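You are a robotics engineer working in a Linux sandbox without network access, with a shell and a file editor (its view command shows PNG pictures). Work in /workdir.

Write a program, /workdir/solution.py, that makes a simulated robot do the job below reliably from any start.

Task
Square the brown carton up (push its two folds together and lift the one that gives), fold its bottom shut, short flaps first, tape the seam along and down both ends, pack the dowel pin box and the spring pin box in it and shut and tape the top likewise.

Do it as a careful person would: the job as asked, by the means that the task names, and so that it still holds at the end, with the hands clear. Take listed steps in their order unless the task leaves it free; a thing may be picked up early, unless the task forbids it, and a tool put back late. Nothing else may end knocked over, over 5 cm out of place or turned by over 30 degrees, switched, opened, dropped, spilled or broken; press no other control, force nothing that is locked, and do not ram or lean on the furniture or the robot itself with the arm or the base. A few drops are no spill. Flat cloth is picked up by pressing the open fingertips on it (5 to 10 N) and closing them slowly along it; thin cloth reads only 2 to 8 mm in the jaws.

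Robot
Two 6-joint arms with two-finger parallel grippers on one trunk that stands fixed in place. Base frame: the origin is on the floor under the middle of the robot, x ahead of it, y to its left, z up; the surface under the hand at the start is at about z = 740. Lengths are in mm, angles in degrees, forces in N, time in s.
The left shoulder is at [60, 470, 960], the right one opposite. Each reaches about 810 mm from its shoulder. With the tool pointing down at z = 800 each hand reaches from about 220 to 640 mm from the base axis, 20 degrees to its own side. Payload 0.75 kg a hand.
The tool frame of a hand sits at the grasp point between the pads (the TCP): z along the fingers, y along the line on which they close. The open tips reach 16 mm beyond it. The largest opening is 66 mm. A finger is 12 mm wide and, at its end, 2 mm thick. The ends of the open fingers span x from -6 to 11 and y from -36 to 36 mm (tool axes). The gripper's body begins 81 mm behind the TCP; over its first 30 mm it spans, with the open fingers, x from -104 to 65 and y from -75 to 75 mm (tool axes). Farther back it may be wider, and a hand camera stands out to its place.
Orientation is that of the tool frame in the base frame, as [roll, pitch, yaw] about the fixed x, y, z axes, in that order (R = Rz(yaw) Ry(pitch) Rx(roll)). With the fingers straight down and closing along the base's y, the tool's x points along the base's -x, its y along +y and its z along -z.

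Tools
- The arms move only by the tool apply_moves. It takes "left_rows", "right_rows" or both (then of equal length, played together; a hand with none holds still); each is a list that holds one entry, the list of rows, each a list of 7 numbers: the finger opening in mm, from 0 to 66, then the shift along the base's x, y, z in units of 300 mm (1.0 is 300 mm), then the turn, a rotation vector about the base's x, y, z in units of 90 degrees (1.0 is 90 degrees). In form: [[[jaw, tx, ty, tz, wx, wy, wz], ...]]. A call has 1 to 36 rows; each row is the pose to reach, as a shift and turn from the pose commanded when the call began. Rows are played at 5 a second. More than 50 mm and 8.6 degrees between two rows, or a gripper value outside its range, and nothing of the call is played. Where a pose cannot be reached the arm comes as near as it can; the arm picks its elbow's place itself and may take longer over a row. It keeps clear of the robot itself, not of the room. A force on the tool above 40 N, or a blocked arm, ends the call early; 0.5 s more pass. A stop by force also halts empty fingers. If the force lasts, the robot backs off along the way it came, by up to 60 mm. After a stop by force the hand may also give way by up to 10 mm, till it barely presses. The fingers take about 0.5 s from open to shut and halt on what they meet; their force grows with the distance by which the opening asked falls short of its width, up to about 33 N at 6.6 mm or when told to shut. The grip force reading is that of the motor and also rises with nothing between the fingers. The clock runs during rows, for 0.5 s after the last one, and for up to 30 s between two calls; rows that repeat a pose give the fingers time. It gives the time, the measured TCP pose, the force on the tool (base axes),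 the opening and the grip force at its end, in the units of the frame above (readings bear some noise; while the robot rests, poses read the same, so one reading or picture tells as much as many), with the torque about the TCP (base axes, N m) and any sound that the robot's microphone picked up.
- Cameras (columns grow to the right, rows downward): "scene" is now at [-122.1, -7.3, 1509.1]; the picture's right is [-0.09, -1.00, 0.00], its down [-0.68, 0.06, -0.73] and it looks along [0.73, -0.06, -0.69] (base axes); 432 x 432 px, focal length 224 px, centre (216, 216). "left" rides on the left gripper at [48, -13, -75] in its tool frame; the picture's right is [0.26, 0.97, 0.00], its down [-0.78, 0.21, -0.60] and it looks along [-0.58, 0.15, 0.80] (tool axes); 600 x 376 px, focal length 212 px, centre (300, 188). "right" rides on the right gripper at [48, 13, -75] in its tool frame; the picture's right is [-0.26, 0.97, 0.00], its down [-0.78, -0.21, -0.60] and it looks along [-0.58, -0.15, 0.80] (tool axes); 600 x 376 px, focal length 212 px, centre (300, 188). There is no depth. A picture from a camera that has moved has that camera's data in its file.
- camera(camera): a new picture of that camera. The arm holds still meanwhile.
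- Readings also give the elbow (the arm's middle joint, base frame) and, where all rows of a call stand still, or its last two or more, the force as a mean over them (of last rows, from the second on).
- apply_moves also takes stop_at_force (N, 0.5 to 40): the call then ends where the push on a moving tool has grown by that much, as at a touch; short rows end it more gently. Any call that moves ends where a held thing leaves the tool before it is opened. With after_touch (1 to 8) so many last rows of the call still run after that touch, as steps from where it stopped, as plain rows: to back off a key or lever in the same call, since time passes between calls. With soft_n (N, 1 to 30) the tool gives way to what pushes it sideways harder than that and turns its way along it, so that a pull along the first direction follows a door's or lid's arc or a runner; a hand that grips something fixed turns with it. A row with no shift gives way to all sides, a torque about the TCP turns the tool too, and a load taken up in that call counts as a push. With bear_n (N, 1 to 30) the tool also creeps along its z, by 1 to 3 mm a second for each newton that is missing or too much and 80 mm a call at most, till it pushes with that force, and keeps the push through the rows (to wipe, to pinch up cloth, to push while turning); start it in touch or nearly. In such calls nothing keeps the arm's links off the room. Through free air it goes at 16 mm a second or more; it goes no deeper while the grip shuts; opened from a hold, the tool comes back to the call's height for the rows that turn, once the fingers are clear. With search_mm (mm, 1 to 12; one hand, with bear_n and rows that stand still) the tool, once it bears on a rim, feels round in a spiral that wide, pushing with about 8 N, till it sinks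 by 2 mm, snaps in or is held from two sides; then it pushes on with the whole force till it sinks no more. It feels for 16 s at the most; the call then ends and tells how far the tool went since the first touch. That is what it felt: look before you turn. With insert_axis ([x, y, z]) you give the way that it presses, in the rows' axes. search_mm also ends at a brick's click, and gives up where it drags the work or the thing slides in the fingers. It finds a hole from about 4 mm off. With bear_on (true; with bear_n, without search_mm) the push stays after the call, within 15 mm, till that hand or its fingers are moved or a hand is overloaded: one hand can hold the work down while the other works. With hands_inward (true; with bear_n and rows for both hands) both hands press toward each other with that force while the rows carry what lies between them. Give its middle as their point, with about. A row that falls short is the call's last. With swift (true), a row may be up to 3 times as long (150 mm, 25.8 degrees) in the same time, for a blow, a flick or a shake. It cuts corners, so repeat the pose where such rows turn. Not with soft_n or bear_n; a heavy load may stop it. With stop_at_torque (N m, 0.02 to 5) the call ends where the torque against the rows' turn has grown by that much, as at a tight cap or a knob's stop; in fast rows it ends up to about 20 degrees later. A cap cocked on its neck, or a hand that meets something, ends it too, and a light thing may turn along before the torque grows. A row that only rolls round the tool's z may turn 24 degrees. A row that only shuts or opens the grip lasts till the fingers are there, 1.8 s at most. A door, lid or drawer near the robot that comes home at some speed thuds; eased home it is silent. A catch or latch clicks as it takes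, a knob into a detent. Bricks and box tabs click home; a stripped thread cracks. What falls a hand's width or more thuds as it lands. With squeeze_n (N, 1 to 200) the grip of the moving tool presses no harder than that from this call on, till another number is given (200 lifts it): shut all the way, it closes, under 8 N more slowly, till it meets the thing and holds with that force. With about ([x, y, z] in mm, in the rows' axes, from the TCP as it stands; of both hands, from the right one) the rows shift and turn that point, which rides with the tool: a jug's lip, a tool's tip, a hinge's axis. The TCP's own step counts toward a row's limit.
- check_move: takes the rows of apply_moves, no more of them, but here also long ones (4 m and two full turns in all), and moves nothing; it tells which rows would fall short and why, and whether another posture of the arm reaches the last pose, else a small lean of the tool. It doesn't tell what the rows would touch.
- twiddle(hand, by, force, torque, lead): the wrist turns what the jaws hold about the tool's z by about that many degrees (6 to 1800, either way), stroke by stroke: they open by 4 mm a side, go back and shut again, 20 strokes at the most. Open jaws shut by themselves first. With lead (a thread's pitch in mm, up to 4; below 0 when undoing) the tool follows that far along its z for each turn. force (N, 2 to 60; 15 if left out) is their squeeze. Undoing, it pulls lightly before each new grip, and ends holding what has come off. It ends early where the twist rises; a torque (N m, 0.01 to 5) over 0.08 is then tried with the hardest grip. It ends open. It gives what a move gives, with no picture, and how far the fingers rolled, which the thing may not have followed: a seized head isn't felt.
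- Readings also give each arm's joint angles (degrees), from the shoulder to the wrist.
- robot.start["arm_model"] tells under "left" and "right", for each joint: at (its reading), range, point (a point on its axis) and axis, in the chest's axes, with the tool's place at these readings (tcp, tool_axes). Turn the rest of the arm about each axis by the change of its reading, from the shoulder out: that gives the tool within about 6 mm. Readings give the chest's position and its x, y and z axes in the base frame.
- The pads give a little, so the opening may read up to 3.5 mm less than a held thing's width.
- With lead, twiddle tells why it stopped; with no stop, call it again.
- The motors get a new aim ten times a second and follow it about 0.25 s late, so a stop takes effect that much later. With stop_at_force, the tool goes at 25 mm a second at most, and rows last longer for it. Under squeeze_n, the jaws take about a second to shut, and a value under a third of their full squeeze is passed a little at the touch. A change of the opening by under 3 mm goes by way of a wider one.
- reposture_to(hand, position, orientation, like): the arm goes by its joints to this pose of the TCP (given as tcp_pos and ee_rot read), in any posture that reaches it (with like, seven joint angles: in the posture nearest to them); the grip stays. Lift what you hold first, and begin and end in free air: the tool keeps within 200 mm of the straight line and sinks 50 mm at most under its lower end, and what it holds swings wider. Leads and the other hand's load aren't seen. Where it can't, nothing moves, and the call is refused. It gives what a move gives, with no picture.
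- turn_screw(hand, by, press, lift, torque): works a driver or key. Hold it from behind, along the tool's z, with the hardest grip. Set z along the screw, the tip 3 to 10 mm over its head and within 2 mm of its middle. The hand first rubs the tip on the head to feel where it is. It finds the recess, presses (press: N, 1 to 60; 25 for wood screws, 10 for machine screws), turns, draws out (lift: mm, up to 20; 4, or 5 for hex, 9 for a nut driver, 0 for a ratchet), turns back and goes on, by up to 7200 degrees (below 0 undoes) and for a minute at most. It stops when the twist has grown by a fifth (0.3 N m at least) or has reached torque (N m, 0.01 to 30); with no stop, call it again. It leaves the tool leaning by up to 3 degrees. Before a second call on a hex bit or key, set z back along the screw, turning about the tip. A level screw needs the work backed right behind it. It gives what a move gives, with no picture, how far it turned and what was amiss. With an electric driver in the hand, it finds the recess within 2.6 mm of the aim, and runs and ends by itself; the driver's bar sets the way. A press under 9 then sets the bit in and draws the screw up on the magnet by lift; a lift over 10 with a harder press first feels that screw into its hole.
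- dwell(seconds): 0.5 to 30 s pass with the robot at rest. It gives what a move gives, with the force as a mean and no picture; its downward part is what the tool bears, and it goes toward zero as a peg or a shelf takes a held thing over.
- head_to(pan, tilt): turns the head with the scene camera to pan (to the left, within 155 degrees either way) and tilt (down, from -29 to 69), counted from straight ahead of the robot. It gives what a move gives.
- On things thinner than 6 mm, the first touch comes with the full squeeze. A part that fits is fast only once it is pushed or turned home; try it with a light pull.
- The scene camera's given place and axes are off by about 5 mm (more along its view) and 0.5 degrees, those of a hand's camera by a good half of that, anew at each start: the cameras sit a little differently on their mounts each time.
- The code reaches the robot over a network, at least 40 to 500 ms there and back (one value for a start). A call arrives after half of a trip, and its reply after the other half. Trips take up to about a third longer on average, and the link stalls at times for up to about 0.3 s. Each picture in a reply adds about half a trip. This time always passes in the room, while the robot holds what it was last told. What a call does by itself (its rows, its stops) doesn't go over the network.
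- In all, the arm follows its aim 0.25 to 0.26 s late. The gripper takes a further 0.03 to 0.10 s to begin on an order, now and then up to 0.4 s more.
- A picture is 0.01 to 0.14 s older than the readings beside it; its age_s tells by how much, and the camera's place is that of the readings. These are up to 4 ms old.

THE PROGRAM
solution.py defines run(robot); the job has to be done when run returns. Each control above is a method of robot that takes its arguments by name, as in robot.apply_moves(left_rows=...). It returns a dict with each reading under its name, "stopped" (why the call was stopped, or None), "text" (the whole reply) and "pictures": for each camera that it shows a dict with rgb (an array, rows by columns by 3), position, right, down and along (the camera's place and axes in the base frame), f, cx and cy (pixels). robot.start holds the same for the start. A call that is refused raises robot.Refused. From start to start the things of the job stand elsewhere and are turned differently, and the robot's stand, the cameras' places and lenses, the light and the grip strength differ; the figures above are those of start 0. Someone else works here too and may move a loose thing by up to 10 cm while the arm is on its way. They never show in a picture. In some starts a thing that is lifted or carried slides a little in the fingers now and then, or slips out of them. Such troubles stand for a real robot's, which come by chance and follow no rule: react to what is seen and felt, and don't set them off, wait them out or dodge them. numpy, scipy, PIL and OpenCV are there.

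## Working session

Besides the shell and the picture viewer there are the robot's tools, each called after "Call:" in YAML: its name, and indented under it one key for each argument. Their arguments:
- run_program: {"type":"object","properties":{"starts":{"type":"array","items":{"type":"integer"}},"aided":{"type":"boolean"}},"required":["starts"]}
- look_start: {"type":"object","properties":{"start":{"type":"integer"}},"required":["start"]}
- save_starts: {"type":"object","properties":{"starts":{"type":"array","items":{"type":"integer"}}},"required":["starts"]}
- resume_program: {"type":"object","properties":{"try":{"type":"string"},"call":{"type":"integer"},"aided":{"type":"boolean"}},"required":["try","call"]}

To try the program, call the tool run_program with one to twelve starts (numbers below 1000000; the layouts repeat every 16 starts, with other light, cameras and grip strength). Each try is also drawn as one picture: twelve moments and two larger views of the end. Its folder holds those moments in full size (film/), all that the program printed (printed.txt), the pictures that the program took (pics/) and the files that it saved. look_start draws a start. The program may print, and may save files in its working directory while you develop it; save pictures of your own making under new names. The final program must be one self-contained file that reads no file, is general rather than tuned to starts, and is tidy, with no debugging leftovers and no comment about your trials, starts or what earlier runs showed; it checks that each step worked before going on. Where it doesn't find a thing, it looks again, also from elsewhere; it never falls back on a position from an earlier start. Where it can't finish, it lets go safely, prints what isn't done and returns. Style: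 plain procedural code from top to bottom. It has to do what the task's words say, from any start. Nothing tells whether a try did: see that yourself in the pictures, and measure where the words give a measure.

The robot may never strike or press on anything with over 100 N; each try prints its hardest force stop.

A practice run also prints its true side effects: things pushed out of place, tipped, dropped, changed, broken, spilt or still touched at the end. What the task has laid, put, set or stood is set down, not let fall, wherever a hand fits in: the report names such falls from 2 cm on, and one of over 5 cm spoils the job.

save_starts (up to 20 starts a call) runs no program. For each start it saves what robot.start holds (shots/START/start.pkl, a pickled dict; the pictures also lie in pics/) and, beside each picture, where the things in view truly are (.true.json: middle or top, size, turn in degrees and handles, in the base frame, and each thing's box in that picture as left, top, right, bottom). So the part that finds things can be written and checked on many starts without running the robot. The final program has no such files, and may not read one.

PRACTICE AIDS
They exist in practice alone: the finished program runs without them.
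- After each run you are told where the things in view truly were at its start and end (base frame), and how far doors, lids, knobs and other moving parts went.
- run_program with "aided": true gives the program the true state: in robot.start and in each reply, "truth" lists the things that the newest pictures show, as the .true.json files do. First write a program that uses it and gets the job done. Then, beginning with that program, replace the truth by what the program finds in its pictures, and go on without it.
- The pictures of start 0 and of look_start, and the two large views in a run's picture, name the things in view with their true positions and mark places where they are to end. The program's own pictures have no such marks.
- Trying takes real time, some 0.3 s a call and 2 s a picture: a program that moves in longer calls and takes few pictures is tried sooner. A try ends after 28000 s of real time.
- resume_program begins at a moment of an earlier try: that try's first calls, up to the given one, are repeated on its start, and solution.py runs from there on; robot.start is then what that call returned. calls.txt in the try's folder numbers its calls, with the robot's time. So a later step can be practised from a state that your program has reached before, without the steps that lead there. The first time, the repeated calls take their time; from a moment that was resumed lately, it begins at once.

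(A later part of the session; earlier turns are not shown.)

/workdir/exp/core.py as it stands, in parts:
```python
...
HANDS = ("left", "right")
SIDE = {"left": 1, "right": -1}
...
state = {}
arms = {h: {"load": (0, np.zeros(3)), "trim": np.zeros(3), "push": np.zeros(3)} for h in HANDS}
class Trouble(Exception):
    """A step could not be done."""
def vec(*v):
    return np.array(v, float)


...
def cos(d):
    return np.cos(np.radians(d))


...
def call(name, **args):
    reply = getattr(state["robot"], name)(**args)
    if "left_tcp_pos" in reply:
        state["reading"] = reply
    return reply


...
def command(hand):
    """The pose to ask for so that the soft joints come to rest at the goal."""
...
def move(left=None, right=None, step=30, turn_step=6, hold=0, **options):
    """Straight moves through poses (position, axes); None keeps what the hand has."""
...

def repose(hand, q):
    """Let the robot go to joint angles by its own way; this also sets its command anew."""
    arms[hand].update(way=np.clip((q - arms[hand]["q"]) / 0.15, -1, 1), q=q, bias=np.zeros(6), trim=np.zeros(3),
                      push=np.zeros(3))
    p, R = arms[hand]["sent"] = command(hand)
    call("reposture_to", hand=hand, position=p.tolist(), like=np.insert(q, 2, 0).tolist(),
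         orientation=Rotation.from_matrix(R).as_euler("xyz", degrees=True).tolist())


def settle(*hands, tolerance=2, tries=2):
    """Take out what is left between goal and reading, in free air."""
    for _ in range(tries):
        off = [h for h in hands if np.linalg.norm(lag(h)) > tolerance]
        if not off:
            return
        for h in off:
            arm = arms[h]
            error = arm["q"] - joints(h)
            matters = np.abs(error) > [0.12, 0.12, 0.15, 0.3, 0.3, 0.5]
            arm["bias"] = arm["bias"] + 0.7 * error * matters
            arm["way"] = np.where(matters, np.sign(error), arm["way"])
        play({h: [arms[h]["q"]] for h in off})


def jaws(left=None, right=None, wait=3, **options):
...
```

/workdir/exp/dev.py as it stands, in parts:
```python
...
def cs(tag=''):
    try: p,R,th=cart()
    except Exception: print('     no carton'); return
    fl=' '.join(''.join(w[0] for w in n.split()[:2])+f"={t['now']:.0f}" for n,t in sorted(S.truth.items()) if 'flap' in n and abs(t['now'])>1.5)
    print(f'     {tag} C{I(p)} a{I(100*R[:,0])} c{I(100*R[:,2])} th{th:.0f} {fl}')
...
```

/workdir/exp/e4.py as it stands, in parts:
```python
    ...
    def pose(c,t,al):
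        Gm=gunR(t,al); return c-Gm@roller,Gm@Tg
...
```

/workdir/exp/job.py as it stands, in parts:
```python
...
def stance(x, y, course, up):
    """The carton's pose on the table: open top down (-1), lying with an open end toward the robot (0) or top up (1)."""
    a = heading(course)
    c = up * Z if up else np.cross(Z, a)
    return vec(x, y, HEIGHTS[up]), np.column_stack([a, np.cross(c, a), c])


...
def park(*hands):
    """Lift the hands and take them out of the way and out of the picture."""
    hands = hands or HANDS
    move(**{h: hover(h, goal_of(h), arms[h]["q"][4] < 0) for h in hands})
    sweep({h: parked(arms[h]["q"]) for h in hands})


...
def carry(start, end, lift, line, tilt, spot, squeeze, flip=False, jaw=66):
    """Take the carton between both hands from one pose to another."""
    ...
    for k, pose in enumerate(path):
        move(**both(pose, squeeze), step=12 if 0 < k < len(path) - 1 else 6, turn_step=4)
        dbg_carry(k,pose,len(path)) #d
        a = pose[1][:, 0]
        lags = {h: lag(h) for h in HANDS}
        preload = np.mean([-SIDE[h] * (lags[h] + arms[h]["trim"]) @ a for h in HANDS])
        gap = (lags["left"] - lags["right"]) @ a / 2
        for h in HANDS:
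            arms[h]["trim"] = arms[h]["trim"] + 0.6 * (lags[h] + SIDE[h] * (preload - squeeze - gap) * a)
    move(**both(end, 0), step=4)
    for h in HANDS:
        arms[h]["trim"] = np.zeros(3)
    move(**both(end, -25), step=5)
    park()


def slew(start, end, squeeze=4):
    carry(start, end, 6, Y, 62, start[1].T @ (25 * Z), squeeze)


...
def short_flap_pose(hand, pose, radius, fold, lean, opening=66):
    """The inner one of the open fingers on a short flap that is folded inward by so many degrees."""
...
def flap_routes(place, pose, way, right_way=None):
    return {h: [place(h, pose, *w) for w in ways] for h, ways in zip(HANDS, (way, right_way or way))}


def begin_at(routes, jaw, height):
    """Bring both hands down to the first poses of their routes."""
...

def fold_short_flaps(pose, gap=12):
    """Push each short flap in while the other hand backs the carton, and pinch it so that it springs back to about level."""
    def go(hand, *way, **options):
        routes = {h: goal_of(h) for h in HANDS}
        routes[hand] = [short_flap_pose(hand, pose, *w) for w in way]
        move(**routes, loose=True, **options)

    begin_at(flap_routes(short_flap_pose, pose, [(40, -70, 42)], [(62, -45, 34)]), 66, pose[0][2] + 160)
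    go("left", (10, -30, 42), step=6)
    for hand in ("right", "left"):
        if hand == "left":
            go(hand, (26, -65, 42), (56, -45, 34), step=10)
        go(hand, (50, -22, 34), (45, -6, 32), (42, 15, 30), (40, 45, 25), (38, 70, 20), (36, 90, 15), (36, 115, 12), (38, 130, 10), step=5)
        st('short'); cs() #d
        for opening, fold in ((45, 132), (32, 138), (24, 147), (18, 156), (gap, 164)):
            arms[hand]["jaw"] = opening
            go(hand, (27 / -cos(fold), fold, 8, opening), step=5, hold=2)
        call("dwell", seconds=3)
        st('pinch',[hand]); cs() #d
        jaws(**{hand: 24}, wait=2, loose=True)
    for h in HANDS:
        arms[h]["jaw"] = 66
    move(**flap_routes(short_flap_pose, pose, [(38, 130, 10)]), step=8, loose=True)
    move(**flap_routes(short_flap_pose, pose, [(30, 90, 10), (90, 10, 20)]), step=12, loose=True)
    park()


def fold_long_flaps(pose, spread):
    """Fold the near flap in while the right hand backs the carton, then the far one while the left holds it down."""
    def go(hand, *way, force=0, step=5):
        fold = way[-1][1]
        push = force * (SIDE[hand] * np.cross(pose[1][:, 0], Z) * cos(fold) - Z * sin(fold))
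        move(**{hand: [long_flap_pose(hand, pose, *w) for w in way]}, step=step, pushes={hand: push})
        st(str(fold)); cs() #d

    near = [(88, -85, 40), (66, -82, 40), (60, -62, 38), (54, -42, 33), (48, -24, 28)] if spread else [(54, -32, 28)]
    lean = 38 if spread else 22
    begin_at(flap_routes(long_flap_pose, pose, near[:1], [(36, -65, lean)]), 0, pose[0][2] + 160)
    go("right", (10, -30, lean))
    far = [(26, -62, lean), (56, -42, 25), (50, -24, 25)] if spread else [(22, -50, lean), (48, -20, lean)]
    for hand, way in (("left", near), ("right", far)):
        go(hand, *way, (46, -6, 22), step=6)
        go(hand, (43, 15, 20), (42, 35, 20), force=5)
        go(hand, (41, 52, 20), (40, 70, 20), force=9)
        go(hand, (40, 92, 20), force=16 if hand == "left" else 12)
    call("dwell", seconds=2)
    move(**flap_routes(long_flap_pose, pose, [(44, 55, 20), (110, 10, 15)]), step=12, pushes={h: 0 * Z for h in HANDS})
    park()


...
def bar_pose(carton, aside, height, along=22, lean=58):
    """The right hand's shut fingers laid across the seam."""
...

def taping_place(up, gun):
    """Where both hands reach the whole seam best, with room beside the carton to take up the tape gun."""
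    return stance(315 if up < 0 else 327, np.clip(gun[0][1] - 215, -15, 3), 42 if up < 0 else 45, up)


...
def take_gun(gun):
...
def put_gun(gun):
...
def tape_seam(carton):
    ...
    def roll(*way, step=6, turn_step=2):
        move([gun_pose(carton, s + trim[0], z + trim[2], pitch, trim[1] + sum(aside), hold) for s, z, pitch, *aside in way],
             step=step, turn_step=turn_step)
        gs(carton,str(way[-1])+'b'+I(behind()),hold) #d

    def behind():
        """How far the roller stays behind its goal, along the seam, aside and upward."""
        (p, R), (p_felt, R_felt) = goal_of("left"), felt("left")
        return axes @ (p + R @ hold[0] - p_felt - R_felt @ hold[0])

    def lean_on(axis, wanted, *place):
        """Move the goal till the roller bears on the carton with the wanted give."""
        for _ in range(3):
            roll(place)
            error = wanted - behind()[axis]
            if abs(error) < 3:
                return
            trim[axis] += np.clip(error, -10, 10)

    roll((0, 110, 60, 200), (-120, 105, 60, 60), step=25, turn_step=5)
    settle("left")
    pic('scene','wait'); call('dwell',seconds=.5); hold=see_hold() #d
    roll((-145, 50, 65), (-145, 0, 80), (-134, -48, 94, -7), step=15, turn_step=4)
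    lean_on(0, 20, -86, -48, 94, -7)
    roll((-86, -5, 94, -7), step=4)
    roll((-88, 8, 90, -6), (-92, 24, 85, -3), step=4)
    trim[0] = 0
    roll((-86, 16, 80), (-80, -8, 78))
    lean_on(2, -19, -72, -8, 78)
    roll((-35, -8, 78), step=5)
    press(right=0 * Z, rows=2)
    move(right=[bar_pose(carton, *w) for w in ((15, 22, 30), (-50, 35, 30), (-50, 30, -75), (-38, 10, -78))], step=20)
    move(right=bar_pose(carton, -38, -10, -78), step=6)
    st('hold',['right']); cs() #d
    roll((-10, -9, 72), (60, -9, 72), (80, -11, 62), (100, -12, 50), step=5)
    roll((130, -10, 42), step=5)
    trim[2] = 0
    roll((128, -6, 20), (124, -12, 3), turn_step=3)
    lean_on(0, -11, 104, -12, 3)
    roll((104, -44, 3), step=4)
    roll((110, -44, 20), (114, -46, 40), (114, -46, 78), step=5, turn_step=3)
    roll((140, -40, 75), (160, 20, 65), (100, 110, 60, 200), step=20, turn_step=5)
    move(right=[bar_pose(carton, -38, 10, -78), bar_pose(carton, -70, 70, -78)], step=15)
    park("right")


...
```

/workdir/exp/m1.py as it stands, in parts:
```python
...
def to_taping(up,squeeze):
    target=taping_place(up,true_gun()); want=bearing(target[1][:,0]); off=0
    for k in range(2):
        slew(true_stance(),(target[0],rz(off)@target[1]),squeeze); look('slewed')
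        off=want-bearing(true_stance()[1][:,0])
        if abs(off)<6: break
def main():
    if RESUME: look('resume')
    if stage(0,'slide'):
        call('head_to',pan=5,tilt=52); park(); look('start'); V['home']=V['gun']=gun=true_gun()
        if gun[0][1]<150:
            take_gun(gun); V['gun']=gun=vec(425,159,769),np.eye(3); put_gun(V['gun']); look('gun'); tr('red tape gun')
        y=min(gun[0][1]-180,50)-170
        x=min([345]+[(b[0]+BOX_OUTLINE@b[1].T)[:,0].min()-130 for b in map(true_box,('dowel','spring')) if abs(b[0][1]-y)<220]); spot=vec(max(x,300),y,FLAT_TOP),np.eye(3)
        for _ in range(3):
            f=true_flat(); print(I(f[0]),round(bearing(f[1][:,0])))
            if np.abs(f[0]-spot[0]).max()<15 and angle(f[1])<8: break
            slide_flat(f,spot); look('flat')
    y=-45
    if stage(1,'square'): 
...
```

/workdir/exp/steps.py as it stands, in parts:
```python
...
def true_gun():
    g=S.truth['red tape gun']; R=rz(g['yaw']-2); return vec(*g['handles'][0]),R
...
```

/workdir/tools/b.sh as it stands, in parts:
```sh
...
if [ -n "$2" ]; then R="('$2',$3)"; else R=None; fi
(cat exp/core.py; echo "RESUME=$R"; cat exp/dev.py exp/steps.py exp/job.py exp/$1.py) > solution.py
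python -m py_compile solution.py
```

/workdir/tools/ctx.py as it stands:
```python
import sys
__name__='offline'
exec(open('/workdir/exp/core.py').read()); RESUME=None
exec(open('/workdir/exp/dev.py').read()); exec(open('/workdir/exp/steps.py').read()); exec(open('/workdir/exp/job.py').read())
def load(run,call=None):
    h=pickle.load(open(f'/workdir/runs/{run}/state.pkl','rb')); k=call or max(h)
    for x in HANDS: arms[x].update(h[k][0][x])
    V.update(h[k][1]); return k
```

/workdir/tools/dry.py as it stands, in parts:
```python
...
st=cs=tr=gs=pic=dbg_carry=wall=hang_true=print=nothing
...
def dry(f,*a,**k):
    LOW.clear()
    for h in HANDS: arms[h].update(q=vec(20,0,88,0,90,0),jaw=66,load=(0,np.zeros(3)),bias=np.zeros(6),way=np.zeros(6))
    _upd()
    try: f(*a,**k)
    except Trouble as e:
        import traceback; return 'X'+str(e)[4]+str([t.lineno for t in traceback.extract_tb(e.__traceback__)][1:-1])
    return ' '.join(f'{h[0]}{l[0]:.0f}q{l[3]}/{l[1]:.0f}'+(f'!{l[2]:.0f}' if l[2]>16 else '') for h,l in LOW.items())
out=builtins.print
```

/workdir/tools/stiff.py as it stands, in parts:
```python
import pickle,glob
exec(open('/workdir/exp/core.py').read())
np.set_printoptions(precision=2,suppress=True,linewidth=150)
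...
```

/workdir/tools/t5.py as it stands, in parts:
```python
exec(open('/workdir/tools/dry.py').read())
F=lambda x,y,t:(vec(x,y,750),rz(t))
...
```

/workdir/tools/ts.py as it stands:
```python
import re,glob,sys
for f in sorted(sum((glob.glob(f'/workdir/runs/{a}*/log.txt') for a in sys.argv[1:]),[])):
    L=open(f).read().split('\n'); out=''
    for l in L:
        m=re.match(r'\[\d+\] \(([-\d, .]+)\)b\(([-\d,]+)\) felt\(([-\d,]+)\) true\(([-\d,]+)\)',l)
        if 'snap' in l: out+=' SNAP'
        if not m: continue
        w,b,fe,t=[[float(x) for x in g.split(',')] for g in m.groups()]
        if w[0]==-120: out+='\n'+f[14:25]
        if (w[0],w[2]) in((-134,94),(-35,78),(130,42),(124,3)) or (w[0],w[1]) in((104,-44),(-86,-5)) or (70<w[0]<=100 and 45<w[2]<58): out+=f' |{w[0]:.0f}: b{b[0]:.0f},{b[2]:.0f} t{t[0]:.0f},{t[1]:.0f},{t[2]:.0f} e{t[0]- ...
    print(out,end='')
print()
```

View /workdir/view/m.png

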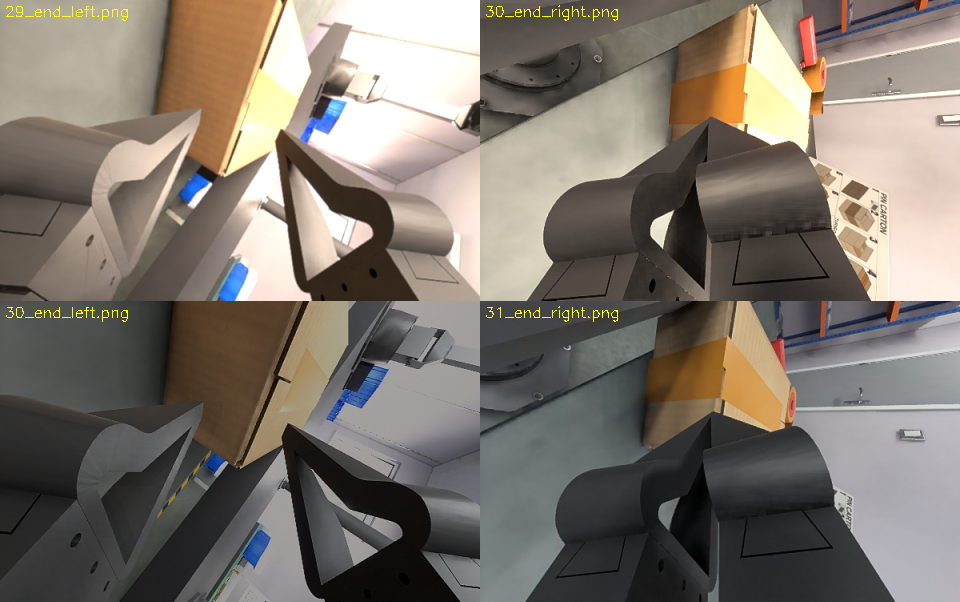

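```bash
cd /workdir
python - <<'E'
c=open('exp/core.py').read()
old=c[c.index('def repose('):c.index('def settle(')]
new='''def repose(hand, q, splits=3):
    """Let the robot go to joint angles by its own way, in parts if it must; this also sets its command anew."""
    arm = arms[hand]
    before = dict(arm)
    arm.update(way=np.clip((q - arm["q"]) / 0.15, -1, 1), q=q, bias=np.zeros(6), trim=np.zeros(3), push=np.zeros(3))
    p, R = arm["sent"] = command(hand)
    try:
        call("reposture_to", hand=hand, position=p.tolist(), like=np.insert(q, 2, 0).tolist(),
             orientation=Rotation.from_matrix(R).as_euler("xyz", degrees=True).tolist())
    except state["robot"].Refused as refusal:
        arm.update(before)
        if not splits:
            raise Trouble(f"the {hand} arm cannot change its posture") from refusal
        midway = (q + arm["q"]) / 2
        midway[4] = np.copysign(max(abs(midway[4]), 25), q[4])
        repose(hand, midway, splits - 1)
        repose(hand, q, splits - 1)


'''
c=c.replace(old,new); open('exp/core.py','w').write(c)
j=open('exp/job.py').read()
def sub(a,b,new):
    global j
    i=j.index(a); k=j.index(b,i); j=j[:i]+new+j[k:]
sub('def fold_short_flaps(','def fold_long_flaps(','''def fold_short_flaps(pose, gap=11):
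    """Push each short flap in while the other hand backs the carton; pinch both so that they spring back to about level."""
    def go(hands, *way, **options):
        move(**{h: [short_flap_pose(h, pose, *w) for w in way] for h in hands}, loose=True, **options)

    def close(hands, *stages):
        for opening, fold in stages:
            for h in hands:
                arms[h]["jaw"] = opening
            go(hands, (27 / -cos(fold), fold, 8, opening), step=5, hold=2)

    inward = (50, -22, 34), (45, -6, 32), (42, 15, 30), (40, 45, 25), (38, 70, 20), (36, 90, 15), (36, 115, 12), (38, 130, 10)
    begin_at(flap_routes(short_flap_pose, pose, [(40, -70, 42)], [(62, -45, 34)]), 66, pose[0][2] + 160)
    go(["left"], (10, -30, 42), step=6)
    go(["right"], *inward, step=5)
    close(["right"], (48, 132))
    st('short'); cs() #d
    go(["left"], (26, -65, 42), (56, -45, 34), step=10)
    go(["left"], *inward, step=5)
    close(["left"], (48, 132))
    st('short'); cs() #d
    close(HANDS, (32, 138), (24, 147), (18, 156), (gap, 164))
    call("dwell", seconds=3)
    st('pinch'); cs() #d
    jaws(24, 24, wait=2, loose=True)
    for h in HANDS:
        arms[h]["jaw"] = 66
    go(HANDS, (38, 130, 10), step=8)
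    go(HANDS, (30, 90, 10), (90, 10, 20), step=12)
    park()


''')
j=j.replace('''            arms[h]["trim"] = arms[h]["trim"] + 0.6 * (lags[h] + SIDE[h] * (preload - squeeze - gap) * a)
''','''            arms[h]["trim"] = arms[h]["trim"] + 0.6 * (lags[h] + SIDE[h] * (preload - squeeze - gap) * a)
            arms[h]["trim"][2] = max(arms[h]["trim"][2], -5)
''').replace("carry(start, end, 6, Y, 62, start[1].T @ (25 * Z), squeeze)","carry(start, end, 6 if start[1][2, 2] < 0 else 1, Y, 62, start[1].T @ (25 * Z), squeeze)")
sub('    def lean_on(','    roll((0, 110, 60, 200)','''    def lean_on(axis, wanted, *place, tries=3):
        """Move the goal till the roller bears on the carton with the wanted give."""
        for _ in range(tries):
            roll(place, step=5)
            error = wanted - behind()[axis]
            if abs(error) < 3:
                return
            trim[axis] += np.clip(error, -10, 10)

''')
sub('    roll((-145, 50, 65)','    roll((-88, 8, 90','''    roll((-145, 50, 65), (-145, 0, 80), (-136, -62, 94, -4), step=15, turn_step=4)
    roll((-112, -60, 94, -4))
    lean_on(0, 20, -86, -50, 94, -4)
    roll((-86, -5, 94, -4), step=4)
''')
j=j.replace("roll((-88, 8, 90, -6), (-92, 24, 85, -3), step=4)","roll((-88, 8, 90, -4), (-92, 24, 85, -2), step=4)")
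sub('    roll((-10, -9, 72)','    move(right=[bar_pose(carton, -38, 10, -78)','''    for along, pitch in ((-15, 68), (5, 54), (25, 38), (45, 22), (62, 8)):
        lean_on(2, -19, along, -8, pitch, tries=1)
    for along in range(76, 180, 8):
        roll((along, -8, 4), step=4)
        if behind()[2] > -7:
            break
    else:
        raise Trouble("the roller did not come to the carton's end")
    trim[0] = along - 124
    roll((124, -12, 3))
    lean_on(0, -11, 104, -12, 3)
    roll((104, -48, 3), step=4)
    roll((110, -48, 20), (114, -50, 40), (114, -50, 78), step=5, turn_step=3)
    roll((140, -40, 75), (160, 20, 65), (100, 110, 60, 200), step=20, turn_step=5)
''')
j=j.replace("np.clip(gun[0][1] - 215, -15, 3)","5").replace("def taping_place(up, gun):","def taping_place(up):").replace(", with room beside the carton to take up the tape gun","")
open('exp/job.py','w').write(j)
m=open('exp/m1.py').read()
m=m.replace("taping_place(up,true_gun())","taping_place(up)").replace("vec(425,159,769)","vec(455,159,769)")
open('exp/m1.py','w').write(m)
E
cat > tools/t6.py <<'E'
exec(open('/workdir/tools/dry.py').read())
def lag_stub(): pass
for x,y,c in((329,-31,84),(329,-31,80),(329,-31,90),(329,-31,98),(345,-45,80),(320,-15,85),(320,-60,98)):
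    s=stance(x,y,c,1); out(x,y,c,dry(spread_flaps,s),'|',dry(fold_short_flaps,s),'|',dry(fold_long_flaps,s,True))
for up in(-1,1):
  for x in(305,320,335):
    for y in(-5,10,25): out(up,x,y,' | '.join(dry(tape_seam,stance(x,y,c,up)) for c in(35,42,49)))
for p in((455,159),):
    g=vec(*p,769),np.eye(3); out(p,dry(take_gun,g),dry(lambda:(take_gun((vec(322,119,769),np.eye(3))),put_gun(g))))
E
sed -i 's/    except Trouble as e:/    except Trouble as e:/' tools/dry.py; python tools/t6.py
```

```text
329 -31 84 Xl[354] | l34q4/83 r34q4/88 | l34q4/88 r15q1/44
329 -31 80 Xl[354] | l33q1/80 r34q4/88 | l25q5/88 r17q1/51
329 -31 90 l25q5/74 r32q1/74 | l34q4/87 r34q4/88 | l34q4/88 r14q1/46
329 -31 98 l34q4/77 r27q1/67 | l34q4/88 r34q4/88 | l34q4/88 r14q1/44
345 -45 80 Xl[354] | l29q1/73 r34q4/88 | l26q5/86 r16q1/47
320 -15 85 Xl[354] | l34q4/88 r34q4/88 | l34q4/88 r14q1/44
320 -60 98 l34q4/71 r32q1/76 | l34q4/86 r34q4/88 | l33q1/82 r14q1/43
-1 305 -5 l7q1/72 r32q1/76 | l12q1/65 r28q1/67 | l16q1/53 r21q1/55
-1 305 10 l8q1/73 r30q1/73 | l13q1/70 r25q1/63 | l16q1/60 r19q1/50
-1 305 25 l8q1/74 r28q1/69 | l13q1/75 r23q1/59 | l17q1/66 r16q1/44
-1 320 -5 l5q1/66 r30q1/73 | l11q1/64 r25q1/62 | l15q1/53 r18q1/48
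-1 320 10 l6q1/67 r27q1/69 | l11q1/70 r23q1/58 | l15q1/59 r15q1/43
-1 320 25 l6q1/69 r25q1/65 | l12q1/75 r20q1/53 | l16q1/65 r14q1/42
-1 335 -5 l3q1/60 r27q1/68 | l9q1/64 r22q1/56 | l14q1/52 r15q1/43
-1 335 10 l3q1/61 r25q1/64 | l10q1/69 r20q1/52 | l14q1/59 r15q1/42
-1 335 25 l4q1/63 r23q1/60 | l10q1/74 r17q1/47 | l14q1/65 r14q1/44
1 305 -5 Xl[501, 464] | l1q1/74!18 r22q1/70 | l4q1/64!33 r17q1/59
1 305 10 Xl[501, 464] | l1q1/79 r20q1/67 | l5q1/70!38 r14q1/54
1 305 25 Xl[507, 464] | l2q1/84 r17q1/63 | l5q1/75!48 r14q1/55
1 320 -5 Xl[501, 464] | Xl[509, 464] | l4q1/63!28 r15q1/55
1 320 10 Xl[501, 464] | l0q1/78 r17q1/62 | l4q1/69!34 r14q1/56
1 320 25 Xl[501, 464] | l0q1/79 r15q1/58 | l4q1/75!39 r14q1/55
1 335 -5 Xl[501, 464] | Xl[509, 464] | l3q1/63!25 r14q1/54
1 335 10 Xl[501, 464] | Xl[509, 464] | l3q1/69!28 r14q1/56
1 335 25 Xl[501, 464] | Xl[509, 464] | l3q1/74!29 r13q1/53
(455, 159) l12q2/30 l26q1/56
```

```bash
cd /workdir && cat exp/core.py
```

```text
import re
from itertools import product

import numpy as np
import cv2
from scipy.optimize import least_squares
from scipy.spatial.transform import Rotation

X, Y, Z = np.eye(3)
HANDS = ("left", "right")
SIDE = {"left": 1, "right": -1}
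SHOULDER = {h: np.array([60.0, 470 * SIDE[h], 960]) for h in HANDS}
LIMITS = np.array([[-172, 172], [-102, 68], [18, 175], [-172, 172], [-103, 124], [-172, 172]], float)
TOOL = np.array([[0, 0, 1], [0, 1, 0], [-1, 0, 0]], float)
SAG = np.array([0, 2.85, 1.05, 4.5, 1.3, 0])
FRICTION = np.array([0.15, 0.25, 0.36, 0.2, 0.27, 0.26])
FRICTION_LOAD = np.array([0, 1.6, 0.47, 0.6, 0, 0])
GIVE = np.array([0.26, 0.19, 0.2, 0.65, 0.54, 4])
LOAD_BEND = np.array([0, 0, 0, 17.5, 16, 0])

state = {}
arms = {h: {"load": (0, np.zeros(3)), "trim": np.zeros(3), "push": np.zeros(3)} for h in HANDS}


class Trouble(Exception):
    """A step could not be done."""


def vec(*v):
    return np.array(v, float)


def unit(v):
    return np.asarray(v, float) / np.linalg.norm(v)


def turn(axis, degrees):
    return Rotation.from_rotvec(unit(axis) * np.radians(degrees)).as_matrix()


def rotvec(R):
    return Rotation.from_matrix(R).as_rotvec()


def matrix(w):
    return Rotation.from_rotvec(w).as_matrix()


def angle(R):
    return np.degrees(np.linalg.norm(rotvec(R)))


def sin(d):
    return np.sin(np.radians(d))


def cos(d):
    return np.cos(np.radians(d))


def heading(d):
    return vec(cos(d), sin(d), 0)


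def bearing(v):
    return np.degrees(np.arctan2(v[1], v[0]))


def wrap(d, period=360):
    return (d + period / 2) % period - period / 2


def frame(z, y):
    z = unit(z)
    y = unit(y - z * (y @ z))
    return np.column_stack([np.cross(y, z), y, z])


def rx(d):
    return np.array([[1, 0, 0], [0, cos(d), -sin(d)], [0, sin(d), cos(d)]])


def ry(d):
    return np.array([[cos(d), 0, sin(d)], [0, 1, 0], [-sin(d), 0, cos(d)]])


def rz(d):
    return np.array([[cos(d), -sin(d), 0], [sin(d), cos(d), 0], [0, 0, 1]])


# ---------------------------------------------------------------- arms

def links(hand, q):
    """TCP, tool axes, and each joint's axis and a point on it."""
    s = SIDE[hand]
    shoulder = SHOULDER[hand]
    upper = rz(-s * q[0]) @ ry(q[1])
    elbow = shoulder + upper @ [60, 0, 300]
    fore = upper @ ry(q[2] - 90)
    wrist = elbow + 300 * fore[:, 0]
    rolled = fore @ rx(-s * q[3])
    end = rolled @ ry(q[4]) @ rx(-s * q[5])
    axes = np.array([-s * Z, upper[:, 1], upper[:, 1], -s * fore[:, 0], rolled[:, 1], -s * end[:, 0]])
    return wrist + 200 * end[:, 0], end @ TOOL, axes, np.array([shoulder, shoulder, elbow, wrist, wrist, wrist])


def solve(hand, p, R, near=None, flip=False):
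    """Joint angles for a pose, in the posture nearest to near; None if it is too far away."""
    s = SIDE[hand]
    w = p - 200 * R[:, 2] - SHOULDER[hand]
    d, a = np.linalg.norm(w), np.hypot(60, 300)
    c1, c2 = (a * a + d * d - 9e4) / (2 * a * d), (a * a + 9e4 - d * d) / (600 * a)
    if max(abs(c1), abs(c2)) > 1:
        return None
    offset = np.degrees(np.arctan2(60, 300))
    q1 = np.degrees(np.arctan2(np.hypot(w[0], w[1]), w[2]) - np.arccos(c1)) - offset
    q2 = 180 - np.degrees(np.arccos(c2)) + offset
    M = (rz(bearing(w)) @ ry(q1 + q2 - 90)).T @ R @ TOOL.T
    q = vec(-s * bearing(w), q1, q2, -s * np.degrees(np.arctan2(M[1, 0], -M[2, 0])),
            np.degrees(np.arccos(np.clip(M[0, 0], -1, 1))), -s * np.degrees(np.arctan2(M[0, 1], M[0, 2])))
    both = [q, wrap(q * [1, 1, 1, 1, -1, 1] + [0, 0, 0, 180, 0, 180])]
    if near is None:
        return both[int(flip)]
    return min((near + wrap(c - near) for c in both), key=lambda c: np.abs(c - near).sum())


def slack(q):
    return -99 if q is None else np.minimum(q - LIMITS[:, 0], LIMITS[:, 1] - q).min()


def room(hand, poses, flip=False):
    """The least distance (degrees) from a joint's end, a straight wrist or a stretched elbow along a chain of poses."""
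    q, least = None, 99
    for pose in poses:
        q = solve(hand, pose[0], pose[1], q, flip)
        least = min(least, slack(q))
        if q is None:
            break
        least = min(least, (-q[4] if flip else q[4]) - 5, (q[2] - 24) / 4)
    return least


def call(name, **args):
    reply = getattr(state["robot"], name)(**args)
    if "left_tcp_pos" in reply:
        state["reading"] = reply
    return reply


def reading(hand, name):
    return np.array(state["reading"][hand + "_" + name], float)


def pose_of(hand):
    return reading(hand, "tcp_pos"), Rotation.from_euler("xyz", reading(hand, "ee_rot"), degrees=True).as_matrix()


def levers(hand, q, point, force=-Z):
    """The torque (N m) that a force at a point of the tool has about each joint."""
    p, R, axes, points = links(hand, q)
    return np.einsum("ij,ij->i", np.cross(p + R @ point - points, force), axes) / 1000


def joints(hand):
    """The measured joint angles, with the bend that the hand's load adds beyond the motors."""
    q = solve(hand, *pose_of(hand), reading(hand, "joint angles")[[0, 1, 3, 4, 5, 6]])
    mass, point = arms[hand]["load"]
    return q + mass * LOAD_BEND * levers(hand, q, point)


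def felt(hand):
    return links(hand, joints(hand))[:2]


def goal_of(hand):
    return links(hand, arms[hand]["q"])[:2]


def lag(hand):
    return goal_of(hand)[0] - felt(hand)[0]


def adopt(hand):
    """Take the measured pose as both goal and command, as the robot does after a stop."""
    arms[hand].update(q=joints(hand), sent=pose_of(hand), way=np.zeros(6), bias=np.zeros(6), trim=np.zeros(3),
                      push=np.zeros(3))


def command(hand):
    """The pose to ask for so that the soft joints come to rest at the goal."""
    arm = arms[hand]
    mass, point = arm["load"]
    own, load = levers(hand, arm["q"], -100 * Z), mass * levers(hand, arm["q"], point)
    droop = SAG * own + (9.81 * GIVE + LOAD_BEND) * load - GIVE * levers(hand, arm["q"], 16 * Z, arm["push"])
    q = arm["q"] + arm["bias"] - droop + (FRICTION + FRICTION_LOAD * np.abs(own + 0.5 * load)) * arm["way"]
    p, R = links(hand, np.clip(q, LIMITS[:, 0] - 2, LIMITS[:, 1] + 1))[:2]
    return p + arm["trim"], R


def between(a, b, t):
    return a[0] + (b[0] - a[0]) * t, matrix(rotvec(b[1] @ a[1].T) * t) @ a[1]


def steps(a, b, step, turn_step):
    return max(1, int(np.ceil(max(np.linalg.norm(b[0] - a[0]) / step, angle(b[1] @ a[1].T) / turn_step) - 1e-6)))


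def play(plan, hold=0, pushes=None, may_stop=False, loose=False, **options):
    """Play equally long lists of joint goals; False if the robot stopped early and that was allowed.

    With loose, the rows go on when something slides out from between the fingers."""
    rows = {h: [arms[h]["sent"]] for h in plan}
    count = len(next(iter(plan.values())))
    for k in range(count):
        aims = {}
        for h in plan:
            arm = arms[h]
            if pushes and h in pushes:
                arm["push"] = arm["push"] + (pushes[h] - arm["push"]) / (count - k)
            arm["way"] = np.clip(arm["way"] + (plan[h][k] - arm["q"]) / 0.15, -1, 1)
            arm["q"] = plan[h][k]
            aims[h] = command(h)
        n = max(steps(rows[h][-1], aims[h], 49, 8.4) for h in plan)
        for h in plan:
            last = rows[h][-1]
            rows[h] += [between(last, aims[h], (i + 1) / n) for i in range(n)]
    rows = {h: r[1:] + r[-1:] * hold for h, r in rows.items()}
    first = 0
    while first < len(next(iter(rows.values()))):
        args = {}
        for h, r in rows.items():
            p0, R0 = arms[h]["sent"]
            part = r[first:first + 36]
            args[h + "_rows"] = [[[float(arms[h]["jaw"]), *((p - p0) / 300).tolist(),
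                                   *(rotvec(R @ R0.T) / (np.pi / 2)).tolist()] for p, R in part]]
            arms[h]["sent"] = part[-1]
        reply = call("apply_moves", **args, **options)
        slipped = re.search(r"row (\d+).*left the tool", reply["stopped"] or "")
        if slipped and loose:
            for h in plan:
                arms[h]["sent"] = pose_of(h)
            first += int(slipped.group(1))
        elif reply["stopped"] or "out of reach" in reply["text"]:
            for h in plan:
                adopt(h)
            if may_stop:
                return False
            raise Trouble(reply["stopped"] or "a pose was out of reach")
        else:
            first += 36
    return True


def move(left=None, right=None, step=30, turn_step=6, hold=0, **options):
    """Straight moves through poses (position, axes); None keeps what the hand has."""
    routes = {h: r if isinstance(r, list) else [r] for h, r in zip(HANDS, (left, right)) if r is not None}
    plan = {h: [arms[h]["q"]] for h in routes}
    now = {h: goal_of(h) for h in routes}
    for k in range(max(map(len, routes.values()))):
        then = {}
        for h, r in routes.items():
            pose = (*r[min(k, len(r) - 1)], None, None)
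            then[h] = tuple(now[h][i] if pose[i] is None else pose[i] for i in range(2))
        n = max(steps(now[h], then[h], step, turn_step) for h in routes)
        for h in routes:
            for i in range(n):
                q = solve(h, *between(now[h], then[h], (i + 1) / n), plan[h][-1])
                if slack(q) < 0:
                    raise Trouble(f"the {h} hand cannot reach {then[h][0].round()}")
                plan[h].append(q)
        now = then
    return play({h: p[1:] for h, p in plan.items()}, hold, **options)


def shift(left=None, right=None, **options):
    return move(*[None if d is None else (goal_of(h)[0] + d,) for h, d in zip(HANDS, (left, right))], **options)


def posture(hand, pose, flip=False):
    q = solve(hand, *pose, flip=flip)
    if slack(q) < 0:
        raise Trouble(f"the {hand} hand cannot reach {pose[0].round()}")
    return q


def sweep(ends):
    """Go to joint angles through free air: the TCP along a line where it can, the wrist by its joints."""
    lines = {h: (goal_of(h)[0], links(h, q)[0]) for h, q in ends.items()}
    n = 1 + int(max(max(np.abs(q - arms[h]["q"]).max() / 7, np.linalg.norm(lines[h][1] - lines[h][0]) / 35)
                    for h, q in ends.items()))
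    plan = {h: [] for h in ends}
    for h, (p0, p1) in lines.items():
        for t in np.arange(1, n + 1) / n:
            mixed = arms[h]["q"] + (ends[h] - arms[h]["q"]) * t
            for _ in range(3):
                tcp, _, axes, points = links(h, mixed)
                J = np.radians(np.cross(axes[:3], tcp - points[:3]).T)
                mixed[:3] += np.linalg.solve(J.T @ J + 0.3 * np.eye(3), J.T @ (p0 + (p1 - p0) * t - tcp))
                mixed = np.clip(mixed, LIMITS[:, 0], LIMITS[:, 1])
            plan[h].append(mixed)
    return play(plan)


def swing(left=None, right=None, flip=False):
    return sweep({h: posture(h, pose, flip) for h, pose in zip(HANDS, (left, right)) if pose is not None})


def repose(hand, q, splits=3):
    """Let the robot go to joint angles by its own way, in parts if it must; this also sets its command anew."""
    arm = arms[hand]
    before = dict(arm)
    arm.update(way=np.clip((q - arm["q"]) / 0.15, -1, 1), q=q, bias=np.zeros(6), trim=np.zeros(3), push=np.zeros(3))
    p, R = arm["sent"] = command(hand)
    try:
        call("reposture_to", hand=hand, position=p.tolist(), like=np.insert(q, 2, 0).tolist(),
             orientation=Rotation.from_matrix(R).as_euler("xyz", degrees=True).tolist())
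    except state["robot"].Refused as refusal:
        arm.update(before)
        if not splits:
            raise Trouble(f"the {hand} arm cannot change its posture") from refusal
        midway = (q + arm["q"]) / 2
        midway[4] = np.copysign(max(abs(midway[4]), 25), q[4])
        repose(hand, midway, splits - 1)
        repose(hand, q, splits - 1)


def settle(*hands, tolerance=2, tries=2):
    """Take out what is left between goal and reading, in free air."""
    for _ in range(tries):
        off = [h for h in hands if np.linalg.norm(lag(h)) > tolerance]
        if not off:
            return
        for h in off:
            arm = arms[h]
            error = arm["q"] - joints(h)
            matters = np.abs(error) > [0.12, 0.12, 0.15, 0.3, 0.3, 0.5]
            arm["bias"] = arm["bias"] + 0.7 * error * matters
            arm["way"] = np.where(matters, np.sign(error), arm["way"])
        play({h: [arms[h]["q"]] for h in off})


def jaws(left=None, right=None, wait=3, **options):
    hands = [h for h, j in zip(HANDS, (left, right)) if j is not None]
    for h, j in zip(HANDS, (left, right)):
        if j is not None:
            arms[h]["jaw"] = j
    return play({h: [arms[h]["q"]] for h in hands}, wait, **options)



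def press(left=None, right=None, rows=5, hold=0):
    """Let the hands push with these forces (N) where they stand, raising them row by row."""
    ends = {h: f for h, f in zip(HANDS, (left, right)) if f is not None}
    return play({h: [arms[h]["q"]] * rows for h in ends}, hold, ends)
```

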